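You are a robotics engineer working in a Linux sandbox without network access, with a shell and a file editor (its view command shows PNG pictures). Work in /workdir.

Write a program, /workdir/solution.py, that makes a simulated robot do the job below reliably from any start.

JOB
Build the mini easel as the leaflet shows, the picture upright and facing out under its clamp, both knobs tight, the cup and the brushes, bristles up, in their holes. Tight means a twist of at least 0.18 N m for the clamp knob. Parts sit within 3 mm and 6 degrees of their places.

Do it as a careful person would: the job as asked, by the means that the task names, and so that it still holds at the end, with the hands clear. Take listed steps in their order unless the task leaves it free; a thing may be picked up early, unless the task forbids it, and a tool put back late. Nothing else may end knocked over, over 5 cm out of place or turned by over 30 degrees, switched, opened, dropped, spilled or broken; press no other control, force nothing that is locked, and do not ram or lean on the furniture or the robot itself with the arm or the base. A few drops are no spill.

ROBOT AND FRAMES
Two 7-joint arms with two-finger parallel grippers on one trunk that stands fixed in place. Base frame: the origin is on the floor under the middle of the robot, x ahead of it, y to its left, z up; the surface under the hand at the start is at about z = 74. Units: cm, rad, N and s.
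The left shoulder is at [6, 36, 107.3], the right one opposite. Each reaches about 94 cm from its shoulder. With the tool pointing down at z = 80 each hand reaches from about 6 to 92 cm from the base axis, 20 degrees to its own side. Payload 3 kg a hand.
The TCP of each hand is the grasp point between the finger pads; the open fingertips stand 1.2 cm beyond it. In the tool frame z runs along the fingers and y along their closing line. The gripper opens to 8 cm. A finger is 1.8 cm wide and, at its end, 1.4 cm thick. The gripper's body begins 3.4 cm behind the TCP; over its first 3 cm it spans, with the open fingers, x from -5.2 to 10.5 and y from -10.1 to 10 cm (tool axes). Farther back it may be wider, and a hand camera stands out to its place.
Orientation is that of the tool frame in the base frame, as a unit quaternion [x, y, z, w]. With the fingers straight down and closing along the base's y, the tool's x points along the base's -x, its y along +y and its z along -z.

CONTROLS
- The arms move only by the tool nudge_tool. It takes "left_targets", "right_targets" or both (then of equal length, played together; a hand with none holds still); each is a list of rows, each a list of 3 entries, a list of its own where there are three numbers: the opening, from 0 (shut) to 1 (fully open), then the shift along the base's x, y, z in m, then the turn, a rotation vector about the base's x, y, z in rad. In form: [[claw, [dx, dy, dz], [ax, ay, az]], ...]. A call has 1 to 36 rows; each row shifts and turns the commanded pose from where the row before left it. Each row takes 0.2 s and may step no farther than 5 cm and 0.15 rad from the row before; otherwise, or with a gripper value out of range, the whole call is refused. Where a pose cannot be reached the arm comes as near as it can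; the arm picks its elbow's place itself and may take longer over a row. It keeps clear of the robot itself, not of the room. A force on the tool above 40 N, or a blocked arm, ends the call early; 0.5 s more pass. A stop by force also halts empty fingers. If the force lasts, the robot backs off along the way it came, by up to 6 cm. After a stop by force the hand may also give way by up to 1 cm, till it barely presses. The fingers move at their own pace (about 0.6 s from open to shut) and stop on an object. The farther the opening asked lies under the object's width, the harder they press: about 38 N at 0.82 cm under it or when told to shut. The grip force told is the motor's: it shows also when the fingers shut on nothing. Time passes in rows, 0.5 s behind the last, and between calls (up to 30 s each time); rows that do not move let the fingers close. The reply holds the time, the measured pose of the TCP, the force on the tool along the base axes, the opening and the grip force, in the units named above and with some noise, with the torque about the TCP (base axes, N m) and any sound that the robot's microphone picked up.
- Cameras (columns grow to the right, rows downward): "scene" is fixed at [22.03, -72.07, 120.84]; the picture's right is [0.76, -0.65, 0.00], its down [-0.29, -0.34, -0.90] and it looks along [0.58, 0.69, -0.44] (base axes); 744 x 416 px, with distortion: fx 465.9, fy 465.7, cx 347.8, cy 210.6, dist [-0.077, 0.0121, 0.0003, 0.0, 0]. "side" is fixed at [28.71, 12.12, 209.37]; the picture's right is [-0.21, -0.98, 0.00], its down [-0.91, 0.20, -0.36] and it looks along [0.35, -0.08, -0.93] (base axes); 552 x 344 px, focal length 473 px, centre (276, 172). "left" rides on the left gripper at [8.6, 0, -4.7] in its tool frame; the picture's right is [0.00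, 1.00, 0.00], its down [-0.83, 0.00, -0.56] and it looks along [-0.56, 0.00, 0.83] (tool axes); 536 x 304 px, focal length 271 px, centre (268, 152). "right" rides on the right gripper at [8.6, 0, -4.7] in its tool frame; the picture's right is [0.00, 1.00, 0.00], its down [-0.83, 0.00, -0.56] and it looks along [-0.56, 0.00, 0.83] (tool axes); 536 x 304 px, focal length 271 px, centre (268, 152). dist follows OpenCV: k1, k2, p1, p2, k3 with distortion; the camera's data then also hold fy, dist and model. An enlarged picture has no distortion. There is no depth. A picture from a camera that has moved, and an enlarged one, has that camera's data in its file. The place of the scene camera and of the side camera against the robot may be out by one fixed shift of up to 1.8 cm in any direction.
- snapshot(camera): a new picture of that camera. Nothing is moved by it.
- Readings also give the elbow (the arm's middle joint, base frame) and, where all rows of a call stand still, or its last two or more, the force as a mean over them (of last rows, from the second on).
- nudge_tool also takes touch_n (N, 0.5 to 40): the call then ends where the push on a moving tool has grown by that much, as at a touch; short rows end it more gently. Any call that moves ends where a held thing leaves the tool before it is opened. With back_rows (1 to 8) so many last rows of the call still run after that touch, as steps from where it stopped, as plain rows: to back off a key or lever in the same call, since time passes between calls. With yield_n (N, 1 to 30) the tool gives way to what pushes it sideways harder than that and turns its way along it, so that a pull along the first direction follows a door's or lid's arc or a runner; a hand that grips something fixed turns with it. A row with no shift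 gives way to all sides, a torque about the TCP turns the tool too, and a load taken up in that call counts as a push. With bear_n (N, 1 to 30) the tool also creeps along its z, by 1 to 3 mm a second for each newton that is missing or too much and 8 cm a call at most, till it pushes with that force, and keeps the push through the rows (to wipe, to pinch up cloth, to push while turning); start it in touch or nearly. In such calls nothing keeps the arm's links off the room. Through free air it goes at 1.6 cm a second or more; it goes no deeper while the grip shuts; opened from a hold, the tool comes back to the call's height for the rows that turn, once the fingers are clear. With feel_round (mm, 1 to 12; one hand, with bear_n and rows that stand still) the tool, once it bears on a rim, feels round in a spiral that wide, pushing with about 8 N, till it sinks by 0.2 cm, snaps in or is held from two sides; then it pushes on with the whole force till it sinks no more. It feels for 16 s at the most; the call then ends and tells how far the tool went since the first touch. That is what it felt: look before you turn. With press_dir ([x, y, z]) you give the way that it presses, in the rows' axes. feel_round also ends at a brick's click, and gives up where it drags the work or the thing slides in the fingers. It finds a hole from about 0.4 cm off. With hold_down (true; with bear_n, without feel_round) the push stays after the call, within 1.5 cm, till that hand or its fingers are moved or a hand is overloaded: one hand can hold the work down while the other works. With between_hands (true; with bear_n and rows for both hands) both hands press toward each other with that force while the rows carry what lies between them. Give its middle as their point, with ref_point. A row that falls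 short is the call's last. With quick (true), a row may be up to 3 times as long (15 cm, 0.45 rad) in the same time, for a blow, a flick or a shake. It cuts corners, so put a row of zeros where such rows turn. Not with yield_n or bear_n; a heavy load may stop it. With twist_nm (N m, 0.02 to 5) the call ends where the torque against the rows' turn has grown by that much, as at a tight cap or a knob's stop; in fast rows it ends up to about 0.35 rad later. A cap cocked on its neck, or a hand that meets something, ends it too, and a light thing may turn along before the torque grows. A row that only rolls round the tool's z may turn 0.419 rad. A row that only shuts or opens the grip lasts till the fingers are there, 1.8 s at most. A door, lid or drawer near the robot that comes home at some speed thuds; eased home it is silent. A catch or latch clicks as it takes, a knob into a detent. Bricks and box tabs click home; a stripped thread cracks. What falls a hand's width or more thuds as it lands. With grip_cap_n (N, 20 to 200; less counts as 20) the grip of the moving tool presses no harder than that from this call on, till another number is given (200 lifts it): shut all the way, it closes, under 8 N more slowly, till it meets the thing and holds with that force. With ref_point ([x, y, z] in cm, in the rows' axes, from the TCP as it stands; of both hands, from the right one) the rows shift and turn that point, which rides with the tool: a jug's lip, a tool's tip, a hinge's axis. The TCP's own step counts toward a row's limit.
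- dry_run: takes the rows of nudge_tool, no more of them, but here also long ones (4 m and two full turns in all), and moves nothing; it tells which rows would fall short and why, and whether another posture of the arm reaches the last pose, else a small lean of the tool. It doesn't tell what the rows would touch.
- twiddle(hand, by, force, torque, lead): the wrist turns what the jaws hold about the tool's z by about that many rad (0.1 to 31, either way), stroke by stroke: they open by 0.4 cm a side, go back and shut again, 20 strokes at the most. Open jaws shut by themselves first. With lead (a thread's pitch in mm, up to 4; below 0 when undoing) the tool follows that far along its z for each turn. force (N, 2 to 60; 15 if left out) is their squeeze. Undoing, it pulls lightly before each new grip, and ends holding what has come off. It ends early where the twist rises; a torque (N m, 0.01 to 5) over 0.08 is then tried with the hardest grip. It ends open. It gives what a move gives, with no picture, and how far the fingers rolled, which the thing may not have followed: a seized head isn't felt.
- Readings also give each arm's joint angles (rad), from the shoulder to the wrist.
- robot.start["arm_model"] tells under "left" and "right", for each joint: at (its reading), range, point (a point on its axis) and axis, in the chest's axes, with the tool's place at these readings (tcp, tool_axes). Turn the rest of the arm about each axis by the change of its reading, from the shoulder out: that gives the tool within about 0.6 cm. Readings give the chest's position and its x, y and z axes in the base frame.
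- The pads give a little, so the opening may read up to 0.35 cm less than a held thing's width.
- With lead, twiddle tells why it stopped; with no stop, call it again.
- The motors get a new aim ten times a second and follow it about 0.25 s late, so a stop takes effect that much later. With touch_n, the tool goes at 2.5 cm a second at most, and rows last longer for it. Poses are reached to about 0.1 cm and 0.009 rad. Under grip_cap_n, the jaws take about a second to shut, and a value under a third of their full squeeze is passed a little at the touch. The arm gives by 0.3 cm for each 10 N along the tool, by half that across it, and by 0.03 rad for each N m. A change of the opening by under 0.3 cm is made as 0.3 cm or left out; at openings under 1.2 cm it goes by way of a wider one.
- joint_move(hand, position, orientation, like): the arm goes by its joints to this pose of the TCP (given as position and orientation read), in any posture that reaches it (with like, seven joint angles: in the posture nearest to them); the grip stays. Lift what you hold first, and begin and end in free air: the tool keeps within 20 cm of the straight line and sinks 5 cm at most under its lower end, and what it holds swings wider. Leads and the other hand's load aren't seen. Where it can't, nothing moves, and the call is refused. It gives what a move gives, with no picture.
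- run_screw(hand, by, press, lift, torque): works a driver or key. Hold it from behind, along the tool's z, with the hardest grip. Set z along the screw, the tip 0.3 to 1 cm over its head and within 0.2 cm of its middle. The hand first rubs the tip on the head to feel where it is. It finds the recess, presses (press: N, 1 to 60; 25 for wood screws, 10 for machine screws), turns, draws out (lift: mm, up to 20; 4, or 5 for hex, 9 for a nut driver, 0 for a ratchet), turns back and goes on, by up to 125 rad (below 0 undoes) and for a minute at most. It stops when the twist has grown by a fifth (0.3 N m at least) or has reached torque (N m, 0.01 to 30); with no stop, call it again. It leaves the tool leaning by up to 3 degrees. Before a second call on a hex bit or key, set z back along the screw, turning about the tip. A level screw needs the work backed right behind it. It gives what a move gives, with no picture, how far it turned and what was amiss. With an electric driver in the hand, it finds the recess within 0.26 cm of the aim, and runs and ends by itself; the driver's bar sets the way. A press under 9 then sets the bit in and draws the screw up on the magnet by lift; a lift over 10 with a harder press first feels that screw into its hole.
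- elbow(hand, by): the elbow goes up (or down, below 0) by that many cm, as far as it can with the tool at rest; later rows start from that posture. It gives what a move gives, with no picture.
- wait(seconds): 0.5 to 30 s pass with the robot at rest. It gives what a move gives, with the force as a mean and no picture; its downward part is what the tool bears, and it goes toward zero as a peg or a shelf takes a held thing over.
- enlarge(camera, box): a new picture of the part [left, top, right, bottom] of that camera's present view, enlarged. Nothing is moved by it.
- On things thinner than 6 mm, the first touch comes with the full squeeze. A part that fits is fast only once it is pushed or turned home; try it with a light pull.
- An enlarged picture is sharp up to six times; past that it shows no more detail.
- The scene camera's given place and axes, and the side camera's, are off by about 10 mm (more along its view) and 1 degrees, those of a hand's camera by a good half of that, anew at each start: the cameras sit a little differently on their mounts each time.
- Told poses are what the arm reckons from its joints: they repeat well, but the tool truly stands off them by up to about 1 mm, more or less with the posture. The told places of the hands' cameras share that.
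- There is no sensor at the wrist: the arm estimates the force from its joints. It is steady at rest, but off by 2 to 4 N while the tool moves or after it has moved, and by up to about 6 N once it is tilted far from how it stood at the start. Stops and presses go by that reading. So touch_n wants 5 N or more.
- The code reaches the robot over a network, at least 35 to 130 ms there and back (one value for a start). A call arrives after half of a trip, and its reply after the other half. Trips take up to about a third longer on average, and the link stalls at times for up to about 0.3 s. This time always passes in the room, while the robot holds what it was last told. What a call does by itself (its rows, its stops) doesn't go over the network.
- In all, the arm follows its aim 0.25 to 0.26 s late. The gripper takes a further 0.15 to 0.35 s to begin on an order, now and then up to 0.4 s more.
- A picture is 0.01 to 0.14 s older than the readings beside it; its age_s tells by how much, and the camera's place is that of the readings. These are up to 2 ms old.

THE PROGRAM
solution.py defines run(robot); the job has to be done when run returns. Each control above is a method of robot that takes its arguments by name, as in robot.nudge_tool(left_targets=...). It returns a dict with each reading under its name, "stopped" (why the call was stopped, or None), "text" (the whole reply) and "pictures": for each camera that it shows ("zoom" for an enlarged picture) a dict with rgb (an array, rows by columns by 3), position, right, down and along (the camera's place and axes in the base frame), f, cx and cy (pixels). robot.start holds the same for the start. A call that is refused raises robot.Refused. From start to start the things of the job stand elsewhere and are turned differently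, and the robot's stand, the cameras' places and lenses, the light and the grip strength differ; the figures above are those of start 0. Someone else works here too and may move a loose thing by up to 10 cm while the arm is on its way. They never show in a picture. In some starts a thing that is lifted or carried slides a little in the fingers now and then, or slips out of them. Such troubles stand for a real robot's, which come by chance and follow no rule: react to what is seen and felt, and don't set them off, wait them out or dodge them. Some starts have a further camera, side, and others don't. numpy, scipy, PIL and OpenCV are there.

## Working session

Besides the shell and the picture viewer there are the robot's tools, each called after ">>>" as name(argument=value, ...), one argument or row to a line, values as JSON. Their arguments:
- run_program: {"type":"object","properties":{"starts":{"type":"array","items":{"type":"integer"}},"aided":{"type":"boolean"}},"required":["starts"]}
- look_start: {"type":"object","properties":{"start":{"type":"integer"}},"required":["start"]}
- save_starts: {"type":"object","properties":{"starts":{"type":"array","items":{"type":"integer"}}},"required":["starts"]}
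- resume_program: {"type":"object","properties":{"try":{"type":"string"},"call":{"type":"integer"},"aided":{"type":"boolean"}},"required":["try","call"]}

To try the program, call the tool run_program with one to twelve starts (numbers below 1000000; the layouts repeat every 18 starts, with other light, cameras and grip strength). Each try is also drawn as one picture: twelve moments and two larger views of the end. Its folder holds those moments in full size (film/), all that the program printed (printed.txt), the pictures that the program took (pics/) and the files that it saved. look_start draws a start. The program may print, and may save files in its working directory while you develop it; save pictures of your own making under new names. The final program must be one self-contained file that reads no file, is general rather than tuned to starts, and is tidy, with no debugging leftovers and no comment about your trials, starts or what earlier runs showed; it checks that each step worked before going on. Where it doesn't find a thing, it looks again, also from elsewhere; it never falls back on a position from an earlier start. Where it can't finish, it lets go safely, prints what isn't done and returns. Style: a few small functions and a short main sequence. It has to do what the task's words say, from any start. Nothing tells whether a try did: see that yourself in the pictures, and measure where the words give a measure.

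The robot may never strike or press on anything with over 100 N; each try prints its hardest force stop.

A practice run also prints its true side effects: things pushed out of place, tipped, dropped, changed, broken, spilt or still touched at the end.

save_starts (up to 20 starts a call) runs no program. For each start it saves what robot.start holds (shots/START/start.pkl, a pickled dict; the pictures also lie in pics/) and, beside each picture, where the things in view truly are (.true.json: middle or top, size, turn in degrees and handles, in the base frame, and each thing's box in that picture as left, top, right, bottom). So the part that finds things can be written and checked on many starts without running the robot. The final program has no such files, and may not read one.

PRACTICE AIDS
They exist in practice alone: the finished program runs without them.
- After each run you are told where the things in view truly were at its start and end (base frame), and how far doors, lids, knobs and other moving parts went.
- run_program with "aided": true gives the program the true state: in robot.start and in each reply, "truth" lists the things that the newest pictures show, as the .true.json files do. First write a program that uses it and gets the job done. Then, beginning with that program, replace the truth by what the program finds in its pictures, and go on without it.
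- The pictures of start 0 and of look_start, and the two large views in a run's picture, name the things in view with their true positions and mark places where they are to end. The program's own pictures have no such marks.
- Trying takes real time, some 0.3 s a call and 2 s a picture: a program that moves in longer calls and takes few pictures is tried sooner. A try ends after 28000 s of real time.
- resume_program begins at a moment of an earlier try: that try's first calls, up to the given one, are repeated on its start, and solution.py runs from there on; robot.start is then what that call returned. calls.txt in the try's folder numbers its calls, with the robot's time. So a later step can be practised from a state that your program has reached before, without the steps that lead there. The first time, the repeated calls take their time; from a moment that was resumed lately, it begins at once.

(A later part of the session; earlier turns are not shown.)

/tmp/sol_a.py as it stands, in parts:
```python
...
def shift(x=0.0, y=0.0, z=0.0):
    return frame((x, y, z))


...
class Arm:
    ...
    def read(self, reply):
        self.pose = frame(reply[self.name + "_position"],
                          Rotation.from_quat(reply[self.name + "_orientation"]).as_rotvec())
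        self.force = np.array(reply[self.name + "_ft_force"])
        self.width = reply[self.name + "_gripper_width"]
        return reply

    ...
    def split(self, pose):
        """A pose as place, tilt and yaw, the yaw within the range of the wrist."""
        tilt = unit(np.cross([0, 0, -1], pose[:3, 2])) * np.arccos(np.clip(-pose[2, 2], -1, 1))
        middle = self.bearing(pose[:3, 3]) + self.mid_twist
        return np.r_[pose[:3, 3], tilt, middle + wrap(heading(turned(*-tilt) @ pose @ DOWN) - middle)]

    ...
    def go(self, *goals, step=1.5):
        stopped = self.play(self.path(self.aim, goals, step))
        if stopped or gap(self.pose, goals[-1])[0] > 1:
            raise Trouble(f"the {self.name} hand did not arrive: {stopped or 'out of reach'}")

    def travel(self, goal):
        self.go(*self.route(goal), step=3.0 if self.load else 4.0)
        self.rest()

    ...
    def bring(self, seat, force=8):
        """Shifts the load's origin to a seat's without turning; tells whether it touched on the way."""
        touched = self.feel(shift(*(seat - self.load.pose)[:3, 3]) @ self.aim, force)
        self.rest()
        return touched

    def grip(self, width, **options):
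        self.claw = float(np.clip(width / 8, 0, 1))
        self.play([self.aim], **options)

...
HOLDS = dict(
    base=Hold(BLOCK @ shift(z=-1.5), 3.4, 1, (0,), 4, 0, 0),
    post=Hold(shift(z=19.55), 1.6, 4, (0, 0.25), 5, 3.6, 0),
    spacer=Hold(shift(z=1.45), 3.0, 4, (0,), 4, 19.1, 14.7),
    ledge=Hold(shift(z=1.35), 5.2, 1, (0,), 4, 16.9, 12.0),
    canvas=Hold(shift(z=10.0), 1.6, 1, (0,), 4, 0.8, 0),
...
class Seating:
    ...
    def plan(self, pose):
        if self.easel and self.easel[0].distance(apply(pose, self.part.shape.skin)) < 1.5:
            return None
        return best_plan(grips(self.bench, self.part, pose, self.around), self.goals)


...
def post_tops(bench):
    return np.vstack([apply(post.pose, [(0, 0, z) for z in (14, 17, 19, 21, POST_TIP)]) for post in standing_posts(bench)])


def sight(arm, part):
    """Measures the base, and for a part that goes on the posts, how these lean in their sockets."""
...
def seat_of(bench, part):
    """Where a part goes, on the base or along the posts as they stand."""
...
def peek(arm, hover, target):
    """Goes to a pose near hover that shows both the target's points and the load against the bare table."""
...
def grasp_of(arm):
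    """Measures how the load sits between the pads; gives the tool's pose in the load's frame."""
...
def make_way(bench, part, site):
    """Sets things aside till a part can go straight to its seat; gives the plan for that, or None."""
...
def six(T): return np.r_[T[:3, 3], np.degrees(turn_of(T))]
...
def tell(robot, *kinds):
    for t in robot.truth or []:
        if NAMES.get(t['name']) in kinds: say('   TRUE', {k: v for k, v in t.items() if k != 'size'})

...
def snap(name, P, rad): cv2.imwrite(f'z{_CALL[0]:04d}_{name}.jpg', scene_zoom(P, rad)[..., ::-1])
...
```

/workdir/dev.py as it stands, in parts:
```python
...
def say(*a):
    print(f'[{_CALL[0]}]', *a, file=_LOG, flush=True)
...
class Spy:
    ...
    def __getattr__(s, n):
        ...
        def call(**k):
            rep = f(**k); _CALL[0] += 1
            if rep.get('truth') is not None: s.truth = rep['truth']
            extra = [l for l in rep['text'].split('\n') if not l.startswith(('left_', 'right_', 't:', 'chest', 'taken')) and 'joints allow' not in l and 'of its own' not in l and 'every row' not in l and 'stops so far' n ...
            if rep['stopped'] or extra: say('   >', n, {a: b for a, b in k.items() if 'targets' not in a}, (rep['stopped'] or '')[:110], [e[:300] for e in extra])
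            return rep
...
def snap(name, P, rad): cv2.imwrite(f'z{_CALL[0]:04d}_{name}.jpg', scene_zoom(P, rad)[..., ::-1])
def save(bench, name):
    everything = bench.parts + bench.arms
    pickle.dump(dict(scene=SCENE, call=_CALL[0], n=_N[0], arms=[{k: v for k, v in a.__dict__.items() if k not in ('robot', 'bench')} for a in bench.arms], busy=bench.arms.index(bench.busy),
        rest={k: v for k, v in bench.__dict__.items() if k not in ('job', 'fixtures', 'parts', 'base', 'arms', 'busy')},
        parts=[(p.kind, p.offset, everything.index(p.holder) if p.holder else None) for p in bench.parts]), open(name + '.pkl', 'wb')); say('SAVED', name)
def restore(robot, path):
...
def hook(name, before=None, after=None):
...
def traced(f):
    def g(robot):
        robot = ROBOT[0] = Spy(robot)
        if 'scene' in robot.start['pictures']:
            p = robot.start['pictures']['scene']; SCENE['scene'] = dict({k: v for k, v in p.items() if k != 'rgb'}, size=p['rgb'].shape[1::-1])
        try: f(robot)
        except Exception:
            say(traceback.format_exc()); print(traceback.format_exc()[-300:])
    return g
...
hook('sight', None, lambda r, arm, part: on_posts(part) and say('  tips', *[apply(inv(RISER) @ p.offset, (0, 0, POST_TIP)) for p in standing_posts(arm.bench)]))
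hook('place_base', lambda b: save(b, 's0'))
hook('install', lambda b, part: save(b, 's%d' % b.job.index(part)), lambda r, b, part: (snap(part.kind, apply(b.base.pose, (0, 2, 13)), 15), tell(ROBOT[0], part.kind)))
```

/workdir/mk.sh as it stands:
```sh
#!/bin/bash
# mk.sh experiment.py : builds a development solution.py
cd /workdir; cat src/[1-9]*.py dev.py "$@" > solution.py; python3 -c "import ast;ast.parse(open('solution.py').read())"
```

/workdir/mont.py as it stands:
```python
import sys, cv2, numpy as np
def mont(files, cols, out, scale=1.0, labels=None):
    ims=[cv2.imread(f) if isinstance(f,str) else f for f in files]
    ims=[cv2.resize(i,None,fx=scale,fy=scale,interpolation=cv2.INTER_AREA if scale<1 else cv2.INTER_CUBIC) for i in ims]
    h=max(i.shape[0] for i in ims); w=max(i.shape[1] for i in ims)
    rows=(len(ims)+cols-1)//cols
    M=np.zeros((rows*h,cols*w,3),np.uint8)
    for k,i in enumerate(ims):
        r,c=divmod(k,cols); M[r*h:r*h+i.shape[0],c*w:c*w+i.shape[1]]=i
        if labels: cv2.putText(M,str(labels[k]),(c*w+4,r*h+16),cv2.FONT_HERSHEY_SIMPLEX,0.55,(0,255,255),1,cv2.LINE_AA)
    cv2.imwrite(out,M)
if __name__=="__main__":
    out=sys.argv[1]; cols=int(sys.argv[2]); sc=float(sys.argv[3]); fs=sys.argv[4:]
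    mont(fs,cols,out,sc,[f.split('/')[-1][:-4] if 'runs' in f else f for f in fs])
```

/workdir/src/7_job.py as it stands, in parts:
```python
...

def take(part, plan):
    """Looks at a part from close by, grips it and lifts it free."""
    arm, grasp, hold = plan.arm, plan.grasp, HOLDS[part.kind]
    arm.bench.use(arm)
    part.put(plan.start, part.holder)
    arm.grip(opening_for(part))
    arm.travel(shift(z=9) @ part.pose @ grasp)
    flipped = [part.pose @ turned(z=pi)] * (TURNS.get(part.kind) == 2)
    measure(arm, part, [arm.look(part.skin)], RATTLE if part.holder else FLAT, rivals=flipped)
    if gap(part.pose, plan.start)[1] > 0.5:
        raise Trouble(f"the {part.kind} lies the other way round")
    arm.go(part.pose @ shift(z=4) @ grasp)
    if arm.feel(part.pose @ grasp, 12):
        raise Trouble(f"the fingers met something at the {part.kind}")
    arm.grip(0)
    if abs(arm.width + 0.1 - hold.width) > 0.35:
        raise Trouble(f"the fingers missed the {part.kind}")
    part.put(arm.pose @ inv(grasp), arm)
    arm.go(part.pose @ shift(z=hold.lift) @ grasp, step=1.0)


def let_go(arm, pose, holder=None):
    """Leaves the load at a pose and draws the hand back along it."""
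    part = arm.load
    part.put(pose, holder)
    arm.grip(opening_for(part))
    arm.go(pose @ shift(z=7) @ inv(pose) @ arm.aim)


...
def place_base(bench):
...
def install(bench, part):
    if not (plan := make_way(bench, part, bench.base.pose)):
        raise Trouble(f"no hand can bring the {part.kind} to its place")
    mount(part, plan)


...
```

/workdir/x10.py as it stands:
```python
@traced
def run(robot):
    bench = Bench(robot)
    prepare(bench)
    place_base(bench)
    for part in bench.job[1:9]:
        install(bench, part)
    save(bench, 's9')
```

View /workdir/runs/028_start0/film.png

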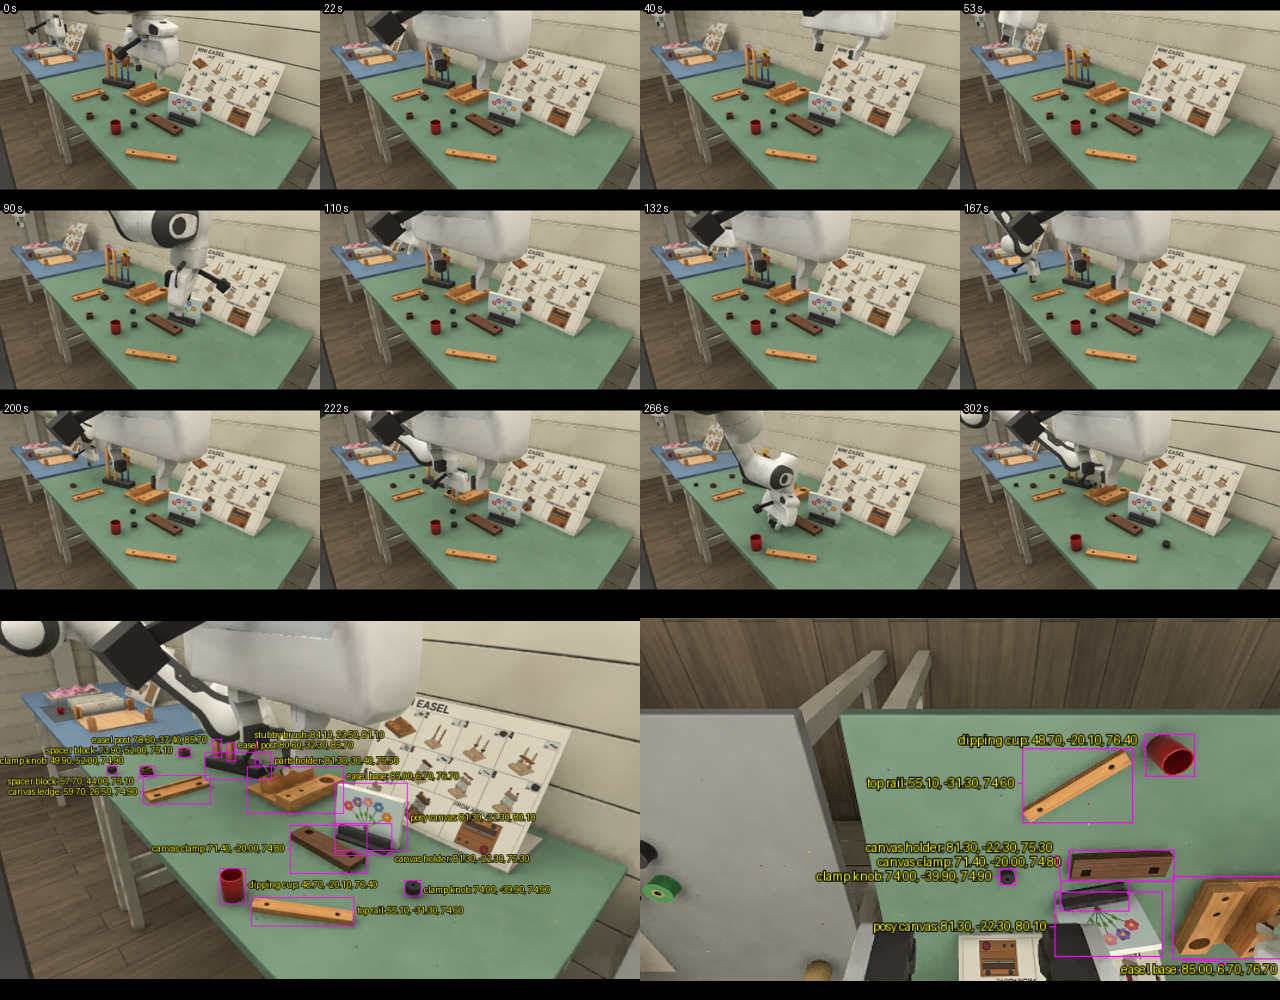

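```bash
cd /workdir && python3 mont.py view/a.png 2 0.55 runs/028_start0/fit002_spacer.jpg runs/028_start0/fit004_spacer.jpg; sed -n 84,98p runs/028_start0/calls.txt | cut -c1-200
```

```text
84 154.4 s enlarge
85 156.3 s nudge_tool
86 160.1 s nudge_tool
87 161.3 s nudge_tool
88 163.1 s nudge_tool
89 166.9 s nudge_tool
90 168.0 s wait
91 168.1 s enlarge
92 168.2 s enlarge
93 169.7 s nudge_tool
94 172.2 s nudge_tool
95 173.2 s wait
96 174.3 s nudge_tool
97 176.3 s nudge_tool
98 177.9 s nudge_tool
```

View /workdir/view/a.png

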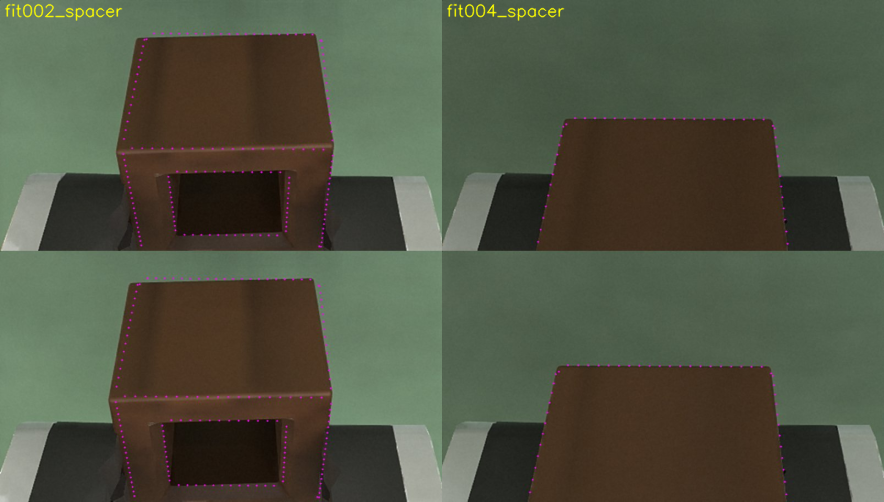

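```bash
cd /workdir && python3 - <<'EOF'
s=open('src/7_job.py').read()
s=s.replace('''def take(part, plan):''','''def drawn_back(part, tool, distance):
    """A tool pose at a part, moved back along the faces that the fingers grip."""
    return shift(*distance * (part.pose @ HOLDS[part.kind].point)[:3, 2]) @ tool


def take(part, plan):''')
s=s.replace("arm.go(part.pose @ shift(z=4) @ grasp)\n","arm.go(drawn_back(part, part.pose @ grasp, 4))\n")
s=s.replace("arm.go(pose @ shift(z=7) @ inv(pose) @ arm.aim)","arm.go(drawn_back(part, arm.aim, 7))")
open('src/7_job.py','w').write(s)
s=open('dev.py').read()
s=s.replace("hook('place_base',","hook('take', lambda part, plan: save(plan.arm.bench, 't%d' % _CALL[0], False))\nhook('place_base',").replace("def save(bench, name):","def save(bench, name, loud=True):").replace("; say('SAVED', name)","; loud and say('SAVED', name)")
s=s.replace("if rep['stopped'] or extra: say","if (rep['stopped'] and 'as much as was asked' not in rep['stopped']) or extra: say")
s=s.replace("print(traceback.format_exc()[-300:])","print(traceback.format_exc().split('\\n')[-2][-150:])")
s=s.replace("say(traceback.format_exc());","say(*[f'{t.name}:{t.lineno}' for t in traceback.extract_tb(sys.exc_info()[2]) if t.name != 'g'], repr(sys.exc_info()[1]));")
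open('dev.py','w').write(s)
EOF
cat > x11.py <<'EOF'
@traced
def run(robot):
    bench = restore(robot, '/workdir/runs/028_start0/s0.pkl')
    place_base(bench)
    for part in bench.job[1:9]:
        install(bench, part)
    save(bench, 's9')
EOF
./mk.sh x11.py
```

```text
(no output)
```

>>> resume_program(
  try="028_start0",
  call=80,
  aided=true,
)

```text
start 0: the program ran to its end; ended at 162 s after 9 calls; force stops 0; side effects: none; picture: runs/029_start0/film.png
truly, at the start (base frame, cm): easel base middle [85.0, 6.7, 76.7], turned 4.0 degrees; easel post middle [78.6, 37.4, 85.7], turned -68.0 degrees; spacer block middle [50.3, 4.9, 75.1], turned 69.0 degrees; stubby brush middle [82.4, 27.7, 81.1], turned -68.0 degrees; easel post middle [80.6, 32.3, 85.7], turned -68.0 degrees; spacer block middle [64.6, 17.3, 75.1], turned -166.0 degrees; stubby brush middle [84.1, 23.5, 81.1], turned -68.0 degrees; canvas ledge middle [59.7, 26.5, 74.9], turned 179.0 degrees; posy canvas middle [81.3, -22.3, 80.1], turned -74.0 degrees; canvas clamp middle [71.4, -20.0, 74.8], turned -87.0 degrees; top rail middle [55.1, -31.3, 74.6], turned -51.0 degrees; dipping cup middle [53.6, -11.9, 76.4], turned -126.0 degrees; clamp knob middle [61.3, -13.4, 74.9], turned 86.0 degrees; clamp knob middle [67.4, -4.1, 74.9], turned 20.0 degrees; canvas holder middle [81.3, -22.3, 75.3], turned -74.0 degrees; parts holder middle [81.3, 30.4, 75.5], turned -68.0 degrees
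truly, at the end (base frame, cm): easel base middle [85.0, 6.7, 76.7], turned 4.0 degrees; easel post middle [78.6, 37.4, 85.7], turned -68.0 degrees; spacer block middle [50.3, 4.9, 75.1], turned 69.0 degrees; stubby brush middle [82.4, 27.7, 81.1], turned -68.0 degrees; easel post middle [80.6, 32.3, 85.7], turned -68.0 degrees; spacer block middle [62.3, 25.7, 76.3], turned -137.0 degrees; stubby brush middle [84.1, 23.5, 81.1], turned -68.0 degrees; canvas ledge middle [59.7, 26.5, 74.9], turned 179.0 degrees; posy canvas middle [81.3, -22.3, 80.1], turned -74.0 degrees; canvas clamp middle [71.4, -20.0, 74.8], turned -87.0 degrees; top rail middle [55.1, -31.3, 74.6], turned -51.0 degrees; dipping cup middle [53.6, -11.9, 76.4], turned -126.0 degrees; clamp knob middle [61.3, -13.4, 74.9], turned 86.0 degrees; clamp knob middle [67.4, -4.1, 74.9], turned 20.0 degrees; parts holder middle [81.3, 30.4, 75.5], turned -68.0 degrees
un_path>.Trouble: the left hand did not arrive: stopped in row 8 (left hand): the held thing left the tool; the commanded pose is now the measured one
```

```bash
cd /workdir && ./mk.sh x10.py; cat /tmp/t6.out | cut -c1-250
```

```text
18 16s w114 bl0.21 [] bas 91/47 0.6 -0|spa 98/98 0.9 1|spa 92/76 0.4 1|led 90/60 0.7 -0|can 0 0.6 0|cla 85/76 0.7 -0|rai 82 0.2 0|kno 98/93 0.7 0|kno 93 0.9 0|cup 80 0.5 0|rac 87 0.4 0|sta 71 0.6 0|lea 69/34 0.5 2
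19 16s w110 bl0.23 [] bas 90/37 0.8 0|spa 93/92 0.6 1|spa 92/69 0.7 -1|led 95/64 1.1 1|can 0 0.7 -0|cla 79/73 0.6 -0|rai 91 0.8 -0|kno 96/89 0.6 0|kno 89/22 0.7 0|cup 61 0.9 0|rac 89 0.8 0|sta 70 0.7 -0|lea 87/30 0.9 -0
20 16s w94 bl0.23 [] bas 62/40 0.7 -1|spa 99/98 0.5 -0|spa 98/84 0.4 -1|led 89/56 0.3 -0|can 0 1.0 -0|cla 85/80 0.3 -1|rai 84 0.6 -0|kno 97/96 0.2 0|kno 96 0.2 0|cup 66 1.8 0|rac 79 0.2 -0|sta 72 1.0 -0|lea 61/42 0.3 -0
21 17s w104 bl0.21 [] bas 81/49 1.3 0|spa 98/98 0.4 -0|spa 98/98 0.4 -0|led 87/67 0.7 0|can 0 1.4 1|cla 97/86 1.1 1|rai 86 1.2 0|kno 98/95 0.4 0|kno 95 0.3 0|cup 70 1.5 0|rac 81 0.2 -1|sta 68 1.4 1|lea 89/56 1.3 0
22 16s w105 bl0.20 ['leaflet'] bas 95/40 0.2 -0|spa 98/98 0.3 0|spa 96/54 0.8 -0|led 100/67 0.2 -0|can 0 0.7 -0|cla 98/88 0.4 0|rai 89 0.3 1|kno 99/96 0.5 0|kno 99 0.3 0|cup 69 0.2 0|rac 90 1.0 -1|sta 70 0.7 -0|lea 37/19 1080.9 -97
23 16s w110 bl0.15 [] bas 93/46 1.1 -0|spa 99/99 0.8 -1|spa 97/97 0.6 -2|led 98/74 0.7 -0|can 0 1.0 -1|cla 98/84 0.5 -0|rai 88 0.5 0|kno 98/97 0.9 0|kno 98 0.7 0|cup 53 0.8 0|rac 91 0.6 -0|sta 64 1.0 -1|lea 86/20 0.6 0
24 18s w105 bl0.27 [] bas 96/39 0.8 0|spa 99/99 0.9 0|spa 99/98 0.7 -0|led 98/76 0.7 0|can 0 0.6 0|cla 98/89 0.8 -0|rai 84 0.9 0|kno 98/94 0.8 0|kno 94 0.9 0|cup 67 0.9 0|rac 91 0.8 -0|sta 66 0.6 0|lea 87/25 0.9 0
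25 17s w110 bl0.23 [] bas 88/40 0.8 -0|spa 98/96 0.3 -2|spa 95/88 0.3 -1|led 90/70 0.2 -0|can 0 0.8 -0|cla 100/89 0.7 -0|rai 93 0.8 -0|kno 97/97 0.4 0|kno 97 0.3 0|cup 66 0.5 0|rac 84 0.9 0|sta 66 0.8 -0|lea 96/38 0.7 -1
26 17s w104 bl0.18 [] bas 82/43 0.7 -1|spa 98/96 0.6 -1|spa 96/60 0.7 3|led 81/63 0.4 -1|can 0 0.5 -1|cla 96/86 0.4 -1|rai 86 0.7 -1|kno 98/97 0.8 0|kno 97 0.4 0|cup 72 0.3 0|rac 81 0.3 -0|sta 67 0.5 -1|lea 60/31 1.1 -1
27 16s w110 bl0.17 [] bas 69/37 0.4 -0|spa 90/89 1.1 -1|spa 89/83 0.4 2|led 83/68 1.7 -1|can 0 0.4 -0|cla 92/82 0.4 0|rai 87 0.4 1|kno 95/93 1.1 0|kno 93 1.4 0|cup 46 1.5 0|rac 71 1.2 0|sta 61 0.4 -0|lea 86/54 0.0 1
28 17s w110 bl0.15 [] bas 73/43 1.0 1|spa 96/96 0.5 1|spa 96/96 1.4 0|led 82/53 1.1 0|can 0 0.6 -0|cla 83/79 1.4 -0|rai 84 1.0 1|kno 96/94 0.5 0|kno 96 1.0 0|cup 62 0.9 0|rac 79 0.6 -0|sta 68 0.6 -0|lea 66/40 8.1 0
29 16s w104 bl0.22 [] bas 89/40 0.2 -0|spa 98/96 0.1 -0|spa 96/62 0.3 1|led 94/67 0.5 0|can 0 0.3 1|cla 95/85 0.2 0|rai 89 0.3 -0|kno 100/98 0.4 0|kno 98 0.3 0|cup 57 0.2 0|rac 89/44 0.3 0|sta 69 0.3 1|lea 88/25 0.6 1
30 17s w96 bl0.23 [] bas 88/49 0.9 -1|spa 100/100 0.9 -1|spa 100/100 0.8 -1|led 95/69 0.7 -1|can 0 1.2 -0|cla 98/90 1.0 -1|rai 93 1.0 -0|kno 98/75 1.1 0|kno 75 1.0 0|cup 65 1.0 0|rac 89/31 0.9 -1|sta 69 1.2 -0|lea 44/19 0.2 3
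31 17s w110 bl0.24 [] bas 74/46 0.6 -0|spa 99/99 0.3 1|spa 99/87 0.5 0|led 82/68 0.5 0|can 0 0.5 1|cla 99/90 0.6 0|rai 91 0.6 1|kno 99/99 0.6 0|kno 99 0.6 0|cup 60 0.3 0|rac 79 0.3 1|sta 69 0.5 1|lea 81/19 0.9 0
32 16s w115 bl0.25 [] bas 89/43 0.4 1|spa 98/97 0.4 1|spa 96/96 0.3 -1|led 99/76 0.4 -0|can 0 0.1 -0|cla 96/84 0.1 -1|rai 85 0.3 -0|kno 96/93 0.4 0|kno 93 0.3 0|cup 63 0.4 0|rac 93 0.5 0|sta 70 0.1 -0|lea 93/24 0.5 -1
33 16s w100 bl0.22 [] bas 72/41 0.2 0|spa 98/97 0.3 2|spa 91/62 0.3 0|led 88/72 0.5 1|can 0 0.4 -0|cla 93/82 0.1 -0|rai 86 0.4 0|kno 95/95 0.6 0|kno 95 0.6 0|cup 61 0.9 0|rac 81 0.6 0|sta 64 0.4 -0|lea 56/46 0.3 1
34 16s w110 bl0.25 [] bas 84/45 0.6 1|spa 98/97 0.6 0|spa 98/90 0.7 -0|led 97/66 0.8 1|can 0 0.5 0|cla 89/80 0.7 0|rai 87 0.8 0|kno 98/95 0.9 0|kno 98 0.5 0|cup 61 0.3 0|rac 84 0.6 0|sta 69 0.5 0|lea 76/29 0.9 0
35 16s w100 bl0.22 [] bas 87/40 0.9 0|spa 99/98 0.7 0|spa 98/76 0.8 0|led 90/75 0.9 -0|can 0 0.7 1|cla 100/89 0.7 -0|rai 91 0.6 -1|kno 99/99 0.7 0|kno 99 0.7 0|cup 64 0.7 0|rac 89 0.9 -0|sta 72 0.7 1|lea 67/27 1.1 0
```

>>> run_program(
  starts=[1,3],
  aided=true,
)

```text
start 1: the program ran to its end; ended at 687 s after 379 calls; force stops 0; side effects: none; picture: runs/030_start1/film.png
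truly, at the start (base frame, cm): easel base middle [63.1, -3.7, 76.7], turned -99.0 degrees; easel post middle [80.0, 26.8, 85.7], turned -79.0 degrees; spacer block middle [49.6, 21.6, 75.1], turned -61.0 degrees; stubby brush middle [81.9, 16.5, 81.1], turned -79.0 degrees; easel post middle [81.0, 21.4, 85.7], turned -79.0 degrees; spacer block middle [48.4, 6.7, 75.1], turned -40.0 degrees; stubby brush middle [82.8, 12.0, 81.1], turned -79.0 degrees; canvas ledge middle [61.0, 20.0, 74.9], turned 56.0 degrees; posy canvas middle [77.4, -29.9, 80.1], turned -95.0 degrees; canvas clamp middle [57.7, -25.8, 74.8], turned -80.0 degrees; top rail middle [45.4, -18.6, 74.6], turned -56.0 degrees; dipping cup middle [79.8, -5.5, 76.4], turned -71.0 degrees; clamp knob middle [47.5, 14.3, 74.9], turned 139.0 degrees; clamp knob middle [43.9, 0.1, 74.9], turned -143.0 degrees; canvas holder middle [77.4, -29.9, 75.3], turned -95.0 degrees; easel leaflet middle [96.2, -18.4, 87.3], turned -84.0 degrees
truly, at the end (base frame, cm): easel base middle [58.0, -3.9, 76.7], turned -90.0 degrees; easel post middle [62.9, -9.8, 86.8], turned 0.0 degrees; spacer block middle [61.7, 2.1, 80.2], turned -90.0 degrees; stubby brush middle [81.9, 16.5, 81.1], turned -79.0 degrees; easel post middle [62.9, 2.2, 86.8], turned -180.0 degrees; spacer block middle [61.7, -9.9, 80.2], turned -180.0 degrees; stubby brush middle [82.8, 12.0, 81.1], turned -79.0 degrees; canvas ledge middle [61.1, -3.9, 82.4], turned -90.0 degrees; posy canvas middle [61.5, -4.0, 88.2], turned -90.0 degrees; canvas clamp middle [63.4, -3.7, 93.8], turned -90.0 degrees; top rail middle [64.8, -3.6, 96.6], turned 90.0 degrees; dipping cup middle [70.0, -48.0, 76.4], turned -42.0 degrees; clamp knob middle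 [47.5, 14.3, 74.9], turned 139.0 degrees; clamp knob middle [43.9, 0.1, 74.9], turned -143.0 degrees; easel leaflet middle [96.2, -18.4, 87.3], turned -84.0 degrees; parts holder middle [81.4, 19.4, 75.5], turned -79.0 degrees

start 3: the program ran to its end; ended at 544 s after 297 calls; force stops 0; side effects: easel picture is still touched; picture: runs/030_start3/film.png
truly, at the start (base frame, cm): easel base middle [62.2, -11.7, 76.7], turned 16.0 degrees; easel post middle [66.1, 27.4, 85.7], turned -88.0 degrees; spacer block middle [39.3, 19.2, 75.1], turned -116.0 degrees; stubby brush middle [66.4, 16.9, 81.1], turned -88.0 degrees; easel post middle [66.3, 21.9, 85.7], turned -88.0 degrees; spacer block middle [44.0, 8.9, 75.1], turned 153.0 degrees; stubby brush middle [66.6, 12.4, 81.1], turned -88.0 degrees; canvas ledge middle [44.4, 34.7, 74.9], turned -96.0 degrees; posy canvas middle [68.6, -36.6, 80.1], turned -94.0 degrees; canvas clamp middle [56.9, -34.8, 74.8], turned -93.0 degrees; top rail middle [40.2, -33.8, 74.6], turned 71.0 degrees; dipping cup middle [44.4, -0.2, 76.4], turned -89.0 degrees; clamp knob middle [82.1, -4.9, 74.9], turned 96.0 degrees; clamp knob middle [49.7, 10.1, 74.9], turned 83.0 degrees; parts holder middle [66.4, 19.9, 75.5], turned -88.0 degrees; canvas holder middle [68.6, -36.6, 75.3], turned -94.0 degrees
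truly, at the end (base frame, cm): easel base middle [58.0, -8.0, 76.7], turned -90.0 degrees; easel post middle [62.8, -14.1, 86.8], turned 0.0 degrees; spacer block middle [61.7, -2.0, 80.2], turned 180.0 degrees; stubby brush middle [66.4, 16.9, 81.1], turned -88.0 degrees; easel post middle [62.8, -2.1, 86.8], turned 180.0 degrees; spacer block middle [61.6, -14.0, 80.2], turned 90.0 degrees; stubby brush middle [66.6, 12.4, 81.1], turned -88.0 degrees; canvas ledge middle [61.0, -8.1, 82.4], turned -90.0 degrees; posy canvas middle [60.4, 0.1, 107.4], turned -91.0 degrees; canvas clamp middle [56.9, -34.8, 74.8], turned -93.0 degrees; top rail middle [40.2, -33.8, 74.6], turned 71.0 degrees; dipping cup middle [44.4, -0.2, 76.4], turned -89.0 degrees; clamp knob middle [37.9, -12.0, 74.9], turned -55.0 degrees; clamp knob middle [49.7, 10.1, 74.9], turned 83.0 degrees; parts holder middle [66.4, 19.9, 75.5], turned -88.0 degrees
Refused: row 1 steps farther than a row can; nothing moved
```

```bash
cd /workdir; grep -v "calib share" runs/030_start1/log.txt | sed -n '12,200p' | cut -c1-190 | sed 's/  */ /g'
```

```text
[104] fit#3 cup 0.97/123 moved [-0.22 -0.07 0. -0. -0. -0. ] at [79.78 -5.51 74. ]
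[108] width 3.86 F [-0.9 -0.6 -0.2]
[112] fit#4 cup held 0.88/103 0.46/40 0.35/14 0.30/-1 0.28/-7 0.22/-27 0.18/-40 moved [-0.05 0.02 0.12 0.11 0.78 -0.04] at [ 69.92 -47.98 79.15]
[115] bring TOUCH [-0.02 0.02 0.53 -0.1 -0.11 -0.03] F [-0.1 -2.9 1.3]
[117] TAKE base right merit 1.00 from [ 63.11 -3.65 -99.41] to [ 58. -4. -90.] grasp [0. 3.1 3.63]
[121] fit#5 base 0.89/204 moved [-0.05 0.01 0. -0. 0. 0.26] at [63.13 -3.6 74. ]
[125] width 3.39 F [ 0.3 -0.8 -4.9]
[129] fit#6 base held 0.80/137 0.14/-50 0.03/-91 0.08/-83 0.07/-101 0.13/-76 0.07/-108 moved [ 0.22 0. 0.17 -0.27 -0.52 -0.14] at [58.04 -4.11 79.08]
[132] bring TOUCH [-0.05 -0.01 0.5 -0.17 -0.03 -0.1 ] F [-0.6 -0.1 -4.4]
[152] mount right [ 0.3 0.2 -0.38 0.59 0.43 -0.85]
[172] mount left [ 0.05 -0.31 -0.29 0. -0.03 0.11]
[172] SAVED s1
[172] TAKE post left merit 0.88 from [ 80.08 26.89 -79.55] to [ 60.78 -10.01 0.2 ] grasp [ 0. 0. 19.55]
[176] fit#7 post 0.66/61 moved [ 0.2 -0.05 0. 0.12 0.57 0.03] at [80.07 26.69 74.4 ]
[180] width 1.54 F [ 1.2 -0.8 -3. ]
[184] fit#8 base 0.82/131 moved [-0.05 -0.07 0. -0. 0. 0.1 ] at [57.95 -3.97 74. ]
[186] fit#9 post held 0.96/86 0.74/60 0.48/32 0.40/20 0.37/16 0.30/0 0.26/-10 moved [-0. -0.05 0.04 -0.12 -0.08 0.06] at [ 57.68 -17.91 87.01]
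[190] bring [-0.03 0. -0.01 0.2 0.19 89.95] F [ 0.1 -0.6 0.5]
[192] bring [ 0.1 -0.02 0.01 0.2 0.19 89.95] F [ 0.4 -0.4 0.9]
[194] bring [ 0.09 0.06 0.41 0.2 0.01 89.93] F [ 2.2 -0.8 5.9]
[197] TRUE {'name': 'easel post', 'centre': [62.8, -9.9, 86.8], 'yaw': 0.0, 'tilt': 11, 'foot_top_z': [75.5, 98.1]}
[197] TRUE {'name': 'easel post', 'centre': [81.0, 21.4, 85.7], 'yaw': -79.0, 'tilt': 0, 'foot_top_z': [74.4, 97.1]}
[197] SAVED s2
[197] TAKE post left merit 0.88 from [81.08 21.48 10.45] to [ 60.66 2.04 -89.46] grasp [ 0. 0. 19.55]
[201] fit#10 post 0.57/46 moved [ 0.05 -0.15 0. 0.22 0.2 -0.62] at [81.15 21.34 74.4 ]
[205] width 1.54 F [ 0.9 -0.6 -1.5]
[208] fit#11 base 0.99/375 moved [ 0.1 0.03 0. -0. -0. -0.06] at [57.98 -4.07 74. ]
[210] fit#12 post held 0.95/85 0.75/63 0.36/11 0.05/-50 0.02/-58 0.01/-59 0.11/-43 moved [ 0. 0.02 0.01 0.08 -0.05 -0. ] at [73.57 14.07 82. ]
[214] bring [ 0. 0.03 -0.07 -0.08 0.26 -0.01] F [ 1.4 -0.6 0. ]
[216] bring [ 0.05 -0.04 0.07 -0.08 0.26 -0.01] F [ 1.4 -0.2 0.2]
[218] bring TOUCH [-0.01 0.06 0.4 -0.08 0.26 -0.01] F [ 1.6 -0.4 1.1]
[221] TRUE {'name': 'easel post', 'centre': [62.8, -9.9, 86.8], 'yaw': 0.0, 'tilt': 11, 'foot_top_z': [75.5, 98.1]}
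[221] TRUE {'name': 'easel post', 'centre': [62.8, 2.1, 86.8], 'yaw': -180.0, 'tilt': 10, 'foot_top_z': [75.5, 98.1]}
[221] SAVED s3
[221] TAKE spacer right merit 0.59 from [49.46 21.7 29.35] to [63.87 1.96 0.23] grasp [0. 0. 1.45]
[227] fit#13 spacer 0.81/93 moved [ 0.08 -0.13 -0. 0. -0. -0.64] at [49.6 21.63 74. ]
[231] width 2.94 F [-2.1 -1.3 0.5]
[234] fit#14 base 0.93/329 moved [-0.07 0.04 -0. -0. -0. 0.06] at [58.02 -4. 74. ]
[235] fit#15 post 0.85/82 moved [-0.01 -0.02 0. -1.33 0.44 0.19] at [60.71 2.02 75.57]
[235] fit#16 post 1.00/20 moved [-0.01 -0.01 0. -0.3 0.39 -0.09] at [60.78 -9.99 75.57]
[235] tips [-5.83 0.5 22.7 ] [ 5.89 0.15 22.7 ]
[237] fit#17 spacer held 0.87/121 0.36/15 0.23/-26 0.21/-34 0.13/-60 0.12/-62 0.10/-66 moved [ 0.09 -0.02 0.17 0.03 0.64 0.1 ] at [ 57.13 13.91 106. ]
[241] bring [ 0.04 0.08 0.04 0.32 -0.8 89.9 ] F [-1.4 0.2 2.7]
[243] bring [ 0.02 -0.06 0.01 0.23 -0.71 89.9 ] F [-0.5 0.8 2.2]
[245] bring [ 0.03 0.07 -0.04 0.23 -0.71 89.9 ] F [-4.3 0.1 4.2]
[246] > nudge_tool {} ['heard: thud']
[248] TRUE {'name': 'spacer block', 'centre': [61.6, 2.1, 80.2], 'yaw': -90.0, 'tilt': 10, 'foot_top_z': [78.9, 81.6]}
[248] TRUE {'name': 'spacer block', 'centre': [45.9, -39.9, 75.1], 'yaw': 135.0, 'tilt': 0, 'foot_top_z': [74.0, 76.2]}
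[248] SAVED s4
[248] TAKE spacer right merit 0.53 from [ 46. -40. -45.] to [63.97 -9.97 0.29] grasp [0. 0. 1.45]
[252] fit#18 spacer 0.81/91 moved [-0.11 -0.04 -0. 0. -0. 0.22] at [ 45.9 -39.95 74. ]
[256] width 2.94 F [-0.3 -1.8 0. ]
[259] fit#19 base 0.95/233 moved [-0.04 -0.04 -0. -0. 0. -0.04] at [57.98 -3.96 74. ]
[260] fit#20 post 0.68/62 moved [ 0.01 0. 0. 0.16 -0.63 0.21] at [60.67 2.05 75.57]
[260] fit#21 post 0.82/83 moved [-0.01 0.01 0. 0.81 0.78 0.25] at [60.73 -9.94 75.57]
[260] tips [-6.07 0.44 22.7 ] [ 6.2 0.44 22.7 ]
[262] fit#22 spacer held 0.80/110 0.40/27 0.22/-29 0.23/-27 0.14/-59 0.13/-56 0.07/-74 moved [ 0.09 -0.02 0.09 0.03 0.12 0.06] at [ 61.24 2.19 105.99]
[266] bring [-0.02 0.02 -0.07 0.3 -0.49 90.07] F [-1.6 -0.9 0.2]
[268] bring [ 0.05 -0.05 0. 0.3 -0.49 90.07] F [-1.5 -0.7 0.6]
[270] bring [ 0.04 0.11 -0.05 0.21 -0.4 90.07] F [-1.9 0.3 2. ]
[271] > nudge_tool {} ['heard: thud']
[273] TRUE {'name': 'spacer block', 'centre': [61.6, 2.1, 80.2], 'yaw': -90.0, 'tilt': 10, 'foot_top_z': [78.9, 81.6]}
[273] TRUE {'name': 'spacer block', 'centre': [61.7, -9.9, 80.2], 'yaw': -180.0, 'tilt': 10, 'foot_top_z': [78.9, 81.6]}
[273] SAVED s5
[273] TAKE ledge left merit 0.79 from [61.24 19.9 56.4 ] to [ 62.83 -3.94 -89.5 ] grasp [0. 0. 1.35]
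[279] fit#23 ledge 1.00/120 0.54/41 moved [-0.12 0.22 0. 0. -0. -0.35] at [60.99 19.91 74. ]
[283] width 5.15 F [ 0.3 -0.4 -2.6]
[287] fit#24 base 0.80/36 moved [-0.03 0.11 -0. -0. -0. -0.15] at [58.09 -3.93 74. ]
[288] fit#25 post 0.81/82 moved [-0.01 0. 0. 0.05 0.75 -0.13] at [60.8 2.08 75.57]
[288] fit#26 post 0.91/86 moved [ 0. 0.01 0. 0.67 -0.08 -0.12] at [60.82 -9.91 75.57]
[288] tips [-5.79 0.42 22.7 ] [ 6.45 0.41 22.7 ]
[290] fit#27 ledge held 0.92/99 0.30/1 0.17/-23 0.15/-28 0.08/-44 0.08/-51 0.03/-74 moved [-0.06 -0.01 0.11 -0.03 0.13 0.07] at [ 52.46 4.15 106.11]
[294] bring [ 0.05 0.07 0.06 -0.04 -0.16 0.06] F [ 1.1 -0.4 1. ]
[296] bring [ 0.01 0. -0.03 -0.04 -0.16 0.06] F [ 1.9 -0.8 0.8]
[298] bring [ 0.04 -0.11 -0.08 -0.05 -0.17 0.15] F [-0.2 1.1 2.2]
[301] TRUE {'name': 'canvas ledge', 'centre': [61.2, -4.0, 83.2], 'yaw': -91.0, 'tilt': 12, 'foot_top_z': [80.9, 85.6]}
[301] SAVED s6
[301] TAKE canvas right merit 0.58 from [ 77.32 -29.84 -94.7 ] to [ 60.32 -3.93 -89.65] grasp [ 0. 0. 10.]
[307] fit#28 canvas 1.00/59 moved [ 0.05 0.11 0. -0.16 -0.13 0.23] at [ 77.42 -29.9 74.6 ]
[311] width 1.57 F [-0.7 -1. 0.7]
[314] fit#29 base 0.97/108 moved [ 0.12 -0.01 -0. 0. -0. 0.15] at [58.08 -4.05 74. ]
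[315] fit#30 post 0.95/117 moved [ 0.01 0.02 0. 1.25 -0.72 0.1 ] at [60.8 1.96 75.57]
[315] fit#31 post 0.84/90 moved [ 0.02 -0.02 0. -1.45 -0.96 0.07] at [ 60.85 -10.04 75.57]
[315] tips [-6.06 -0.05 22.71] [ 5.9 0.05 22.71]
[317] fit#32 canvas held 0.94/122 0.79/93 0.33/7 0.31/3 0.30/0 0.00/-90 0.01/-83 moved [-0.03 0.02 -0. 0.05 -0.07 0.16] at [70.57 -4.11 91.95]
[321] bring [-0. -0.02 -0.07 -0.01 0.28 0.3 ] F [-0.2 -1.2 0.7]
[323] bring [-0. 0.03 -0.01 -0.01 0.28 0.3 ] F [-0.4 -0.4 1.2]
[325] bring TOUCH [-0. -0.05 0.46 -0.01 0.11 0.37] F [ 0.2 -1.7 2.4]
[328] TRUE {'name': 'posy canvas', 'centre': [61.3, -4.0, 88.2], 'yaw': -89.0, 'tilt': 11, 'foot_top_z': [82.6, 93.8]}
[328] SAVED s7
[328] TAKE clamp right merit 0.69 from [ 57.57 -25.76 -79.92] to [ 63.02 -4.03 -89.5 ] grasp [0. 0. 1.45]
[332] fit#33 clamp 1.00/96 0.76/63 moved [0.01 0.12 0. 0. 0. 0.25] at [ 57.69 -25.75 74. ]
[336] width 5.04 F [-1.6 -0.5 -0.2]
[339] fit#34 base 1.00/6 moved [ 0. -0.05 -0. -0. -0. 0.77] at [58.03 -4.05 74. ]
[340] fit#35 post 0.86/70 moved [ 0.01 -0.03 0.01 -1.63 -0.72 -0.17] at [60.64 1.99 75.59]
[340] fit#36 post 0.78/39 moved [-0.02 0. 0. -0.01 0.99 -0.29] at [ 60.86 -10. 75.58]
[340] tips [-6.34 0.57 22.71] [ 5.89 0.42 22.71]
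[342] fit#37 clamp held 0.99/88 0.24/-8 0.10/-27 0.06/-35 0.09/-31 0.04/-48 0.10/-39 moved [-0.01 0.01 0.06 0.05 -0.02 -0.05] at [ 52.19 -8. 105.71]
[346] bring [ 0.01 -0.02 -0.03 0.23 0.14 0.14] F [-0.8 -1.4 2.5]
[348] bring [ 0.03 -0.06 0.07 0.23 0.14 0.14] F [ 0.2 -1.5 2.9]
[350] bring TOUCH [-0.04 0.06 0.63 -0.1 0.15 0.07] F [-3.8 -2. 3.4]
[353] TRUE {'name': 'canvas clamp', 'centre': [63.3, -3.7, 93.8], 'yaw': -90.0, 'tilt': 11, 'foot_top_z': [92.5, 95.1]}
[353] SAVED s8
[353] TAKE rail right merit 0.78 from [ 45.36 -18.69 -55.87] to [64.36 -3.93 90.77] grasp [0. 0. 1.35]
[358] fit#38 rail 0.95/84 moved [ 0.05 0.04 0. -0. 0. 0.3 ] at [ 45.42 -18.7 74. ]
[362] width 2.3 F [-0.6 -0.9 -1. ]
[365] fit#39 base 0.86/52 moved [-0.09 0.06 -0. -0. -0. -0.67] at [58.08 -3.96 74. ]
[366] fit#40 post 0.80/54 moved [ 0.01 0.01 0. 0.38 -0.54 -0.1 ] at [60.77 2.03 75.59]
[366] fit#41 post 0.70/46 moved [ 0. -0.01 0. -0.6 -0.06 -0.24] at [60.84 -9.96 75.58]
[366] tips [-6.54 0.42 22.71] [ 5.67 0.4 22.71]
[368] fit#42 rail held 0.81/70 0.39/13 0.31/1 0.04/-39 0.05/-39 0.04/-56 0.05/-55 moved [-0.07 -0.02 0.07 -0.01 0.23 0.22] at [ 53.75 -11.72 105.75]
[372] bring [ 0.01 0.08 0.03 0.12 -0.3 -179.89] F [-1.5 -1.2 1. ]
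[374] bring [ 0.02 0.05 0.02 0.12 -0.3 -179.89] F [-1.3 -1.2 0.8]
[376] bring TOUCH [ 0.01 -0.06 0.73 -0.23 -0.33 179.93] F [-1.5 -2.5 1.8]
[379] TRUE {'name': 'top rail', 'centre': [64.8, -3.6, 96.6], 'yaw': 90.0, 'tilt': 11, 'foot_top_z': [95.8, 97.5]}
[379] SAVED s9
```

```bash
cd /workdir && tail -22 runs/030_start3/log.txt | cut -c1-220 | sed 's/  */ /g'; python3 mont.py view/a.png 4 0.45 runs/030_start1/z*.jpg
```

```text
[258] TRUE {'name': 'spacer block', 'centre': [61.7, -2.0, 80.2], 'yaw': 180.0, 'tilt': 10, 'foot_top_z': [78.9, 81.6]}
[258] TRUE {'name': 'spacer block', 'centre': [61.6, -14.0, 80.2], 'yaw': 90.0, 'tilt': 10, 'foot_top_z': [78.9, 81.6]}
[258] SAVED s5
[258] TAKE ledge left merit 0.56 from [ 44.04 34.9 -95.72] to [ 62.81 -8.13 -89.57] grasp [0. 0. 1.35]
[264] fit#21 ledge 0.97/114 0.54/41 moved [ 0.2 0.36 0. 0. -0. -0.9 ] at [44.38 34.66 74. ]
[268] width 5.18 F [ 1.7 -0.5 0.9]
[271] fit#22 base 0.77/31 moved [-0.1 0.07 -0. -0. 0. -0.5 ] at [58.04 -8.05 74. ]
[272] fit#23 post 0.76/55 moved [-0.01 -0. 0. -0.1 0.48 0.02] at [60.79 -2.06 75.57]
[272] fit#24 post 0.87/103 moved [ 0. 0.01 0. 0.69 -0.02 -0.24] at [ 60.73 -14.05 75.58]
[272] tips [-5.93 0.44 22.7 ] [ 6.38 0.39 22.7 ]
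[274] fit#25 ledge held 0.92/97 0.46/29 0.32/3 0.26/-7 0.09/-45 0.11/-48 0.08/-62 moved [-0.07 0. 0.14 0.03 -0.01 -0.06] at [ 52.45 -4.05 106.01]
[278] bring [-0.05 0.04 0.02 -0.25 0.01 0.12] F [1.1 1.3 0.6]
[280] bring [ 0.09 -0.02 0.01 -0.25 0.01 0.12] F [0.4 0.4 1.8]
[282] bring [-0.12 -0.11 -0.1 -0.32 0.08 0.21] F [ 0.1 -0.2 3.1]
[283] > nudge_tool {} ['heard: thud']
[285] TRUE {'name': 'canvas ledge', 'centre': [61.0, -8.1, 82.4], 'yaw': -90.0, 'tilt': 10, 'foot_top_z': [81.0, 83.8]}
[285] SAVED s6
[285] TAKE canvas right merit 0.58 from [ 68.83 -36.78 -93.68] to [ 60.27 -8.06 -90.07] grasp [ 0. 0. 10.]
[291] fit#26 canvas 1.00/69 moved [-0.15 -0.13 0. 0.18 -0.01 -0.17] at [ 68.71 -36.62 74.6 ]
[295] width 1.58 F [-3.3 -1.1 -2.1]
[296] > nudge_tool {} ['right hand out of reach, approached as far as the arm can: row 30 (row 30: joint 1 at its end (1 is at the shoulder); short by 1.5 cm and 0.017 rad)']
[296] run:1249 install:1136 mount:1080 <genexpr>:1080 insert:1062 peek:995 travel:531 go:526 play:518 call:1180 call:67 _answer:53 Refused('row 1 steps farther than a row can; nothing moved')
```

View /workdir/view/a.png

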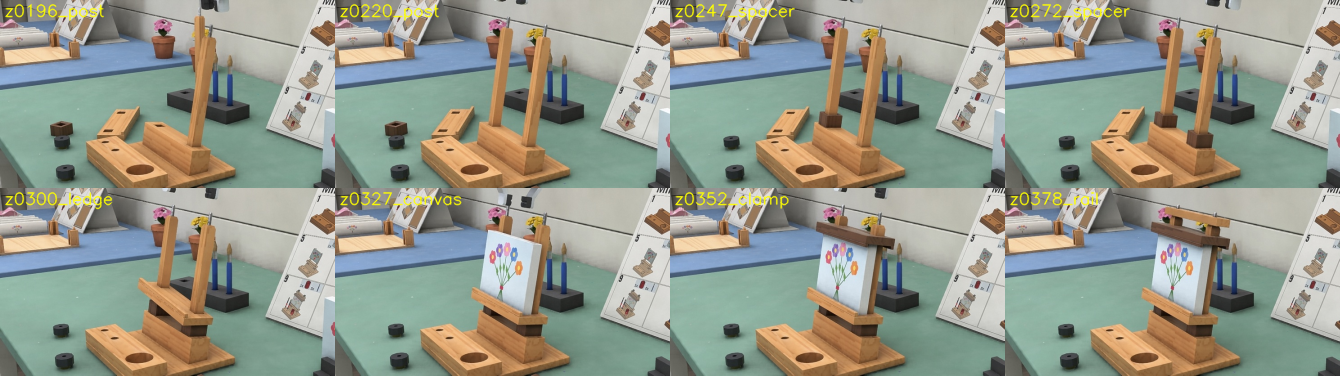

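```bash
cd /workdir && cat > x12.py <<'EOF'
@traced
def run(robot):
    bench = restore(robot, '/workdir/runs/030_start1/s9.pkl')
    part = bench.job[9]
    HOLDS['knob'] = HOLDS['knob']._replace(release=0.0)
    plan = make_way(bench, part, bench.base.pose); arm = plan.arm
    twin = inv(bench.base.pose @ part.seat) @ plan.goal
    take(part, plan)
    before = shift(0, 0, 2.8) @ twin
    peek(arm, seat_of(bench, part) @ before @ inv(part.offset), post_tops(bench))
    sight(arm, part)
    grasp, seat = grasp_of(arm), seat_of(bench, part)
    arm.travel(seat @ before @ grasp)
    for h in (1.7, 1.2, -0.5):
        if arm.bring(seat @ shift(z=h)): break
    snap('touch', seat[:3, 3], 4); tell(robot, 'knob')
    save(bench, 'k1')
    for k in range(3):
        r = arm.read(robot.twiddle(hand=arm.name, by=6.28, force=15, torque=0.28, lead=1.5))
        say(six(inv(seat) @ part.pose), arm.force, arm.width)
        snap('tw', seat[:3, 3], 4); tell(robot, 'knob')
EOF
./mk.sh x12.py
```

```text
(no output)
```

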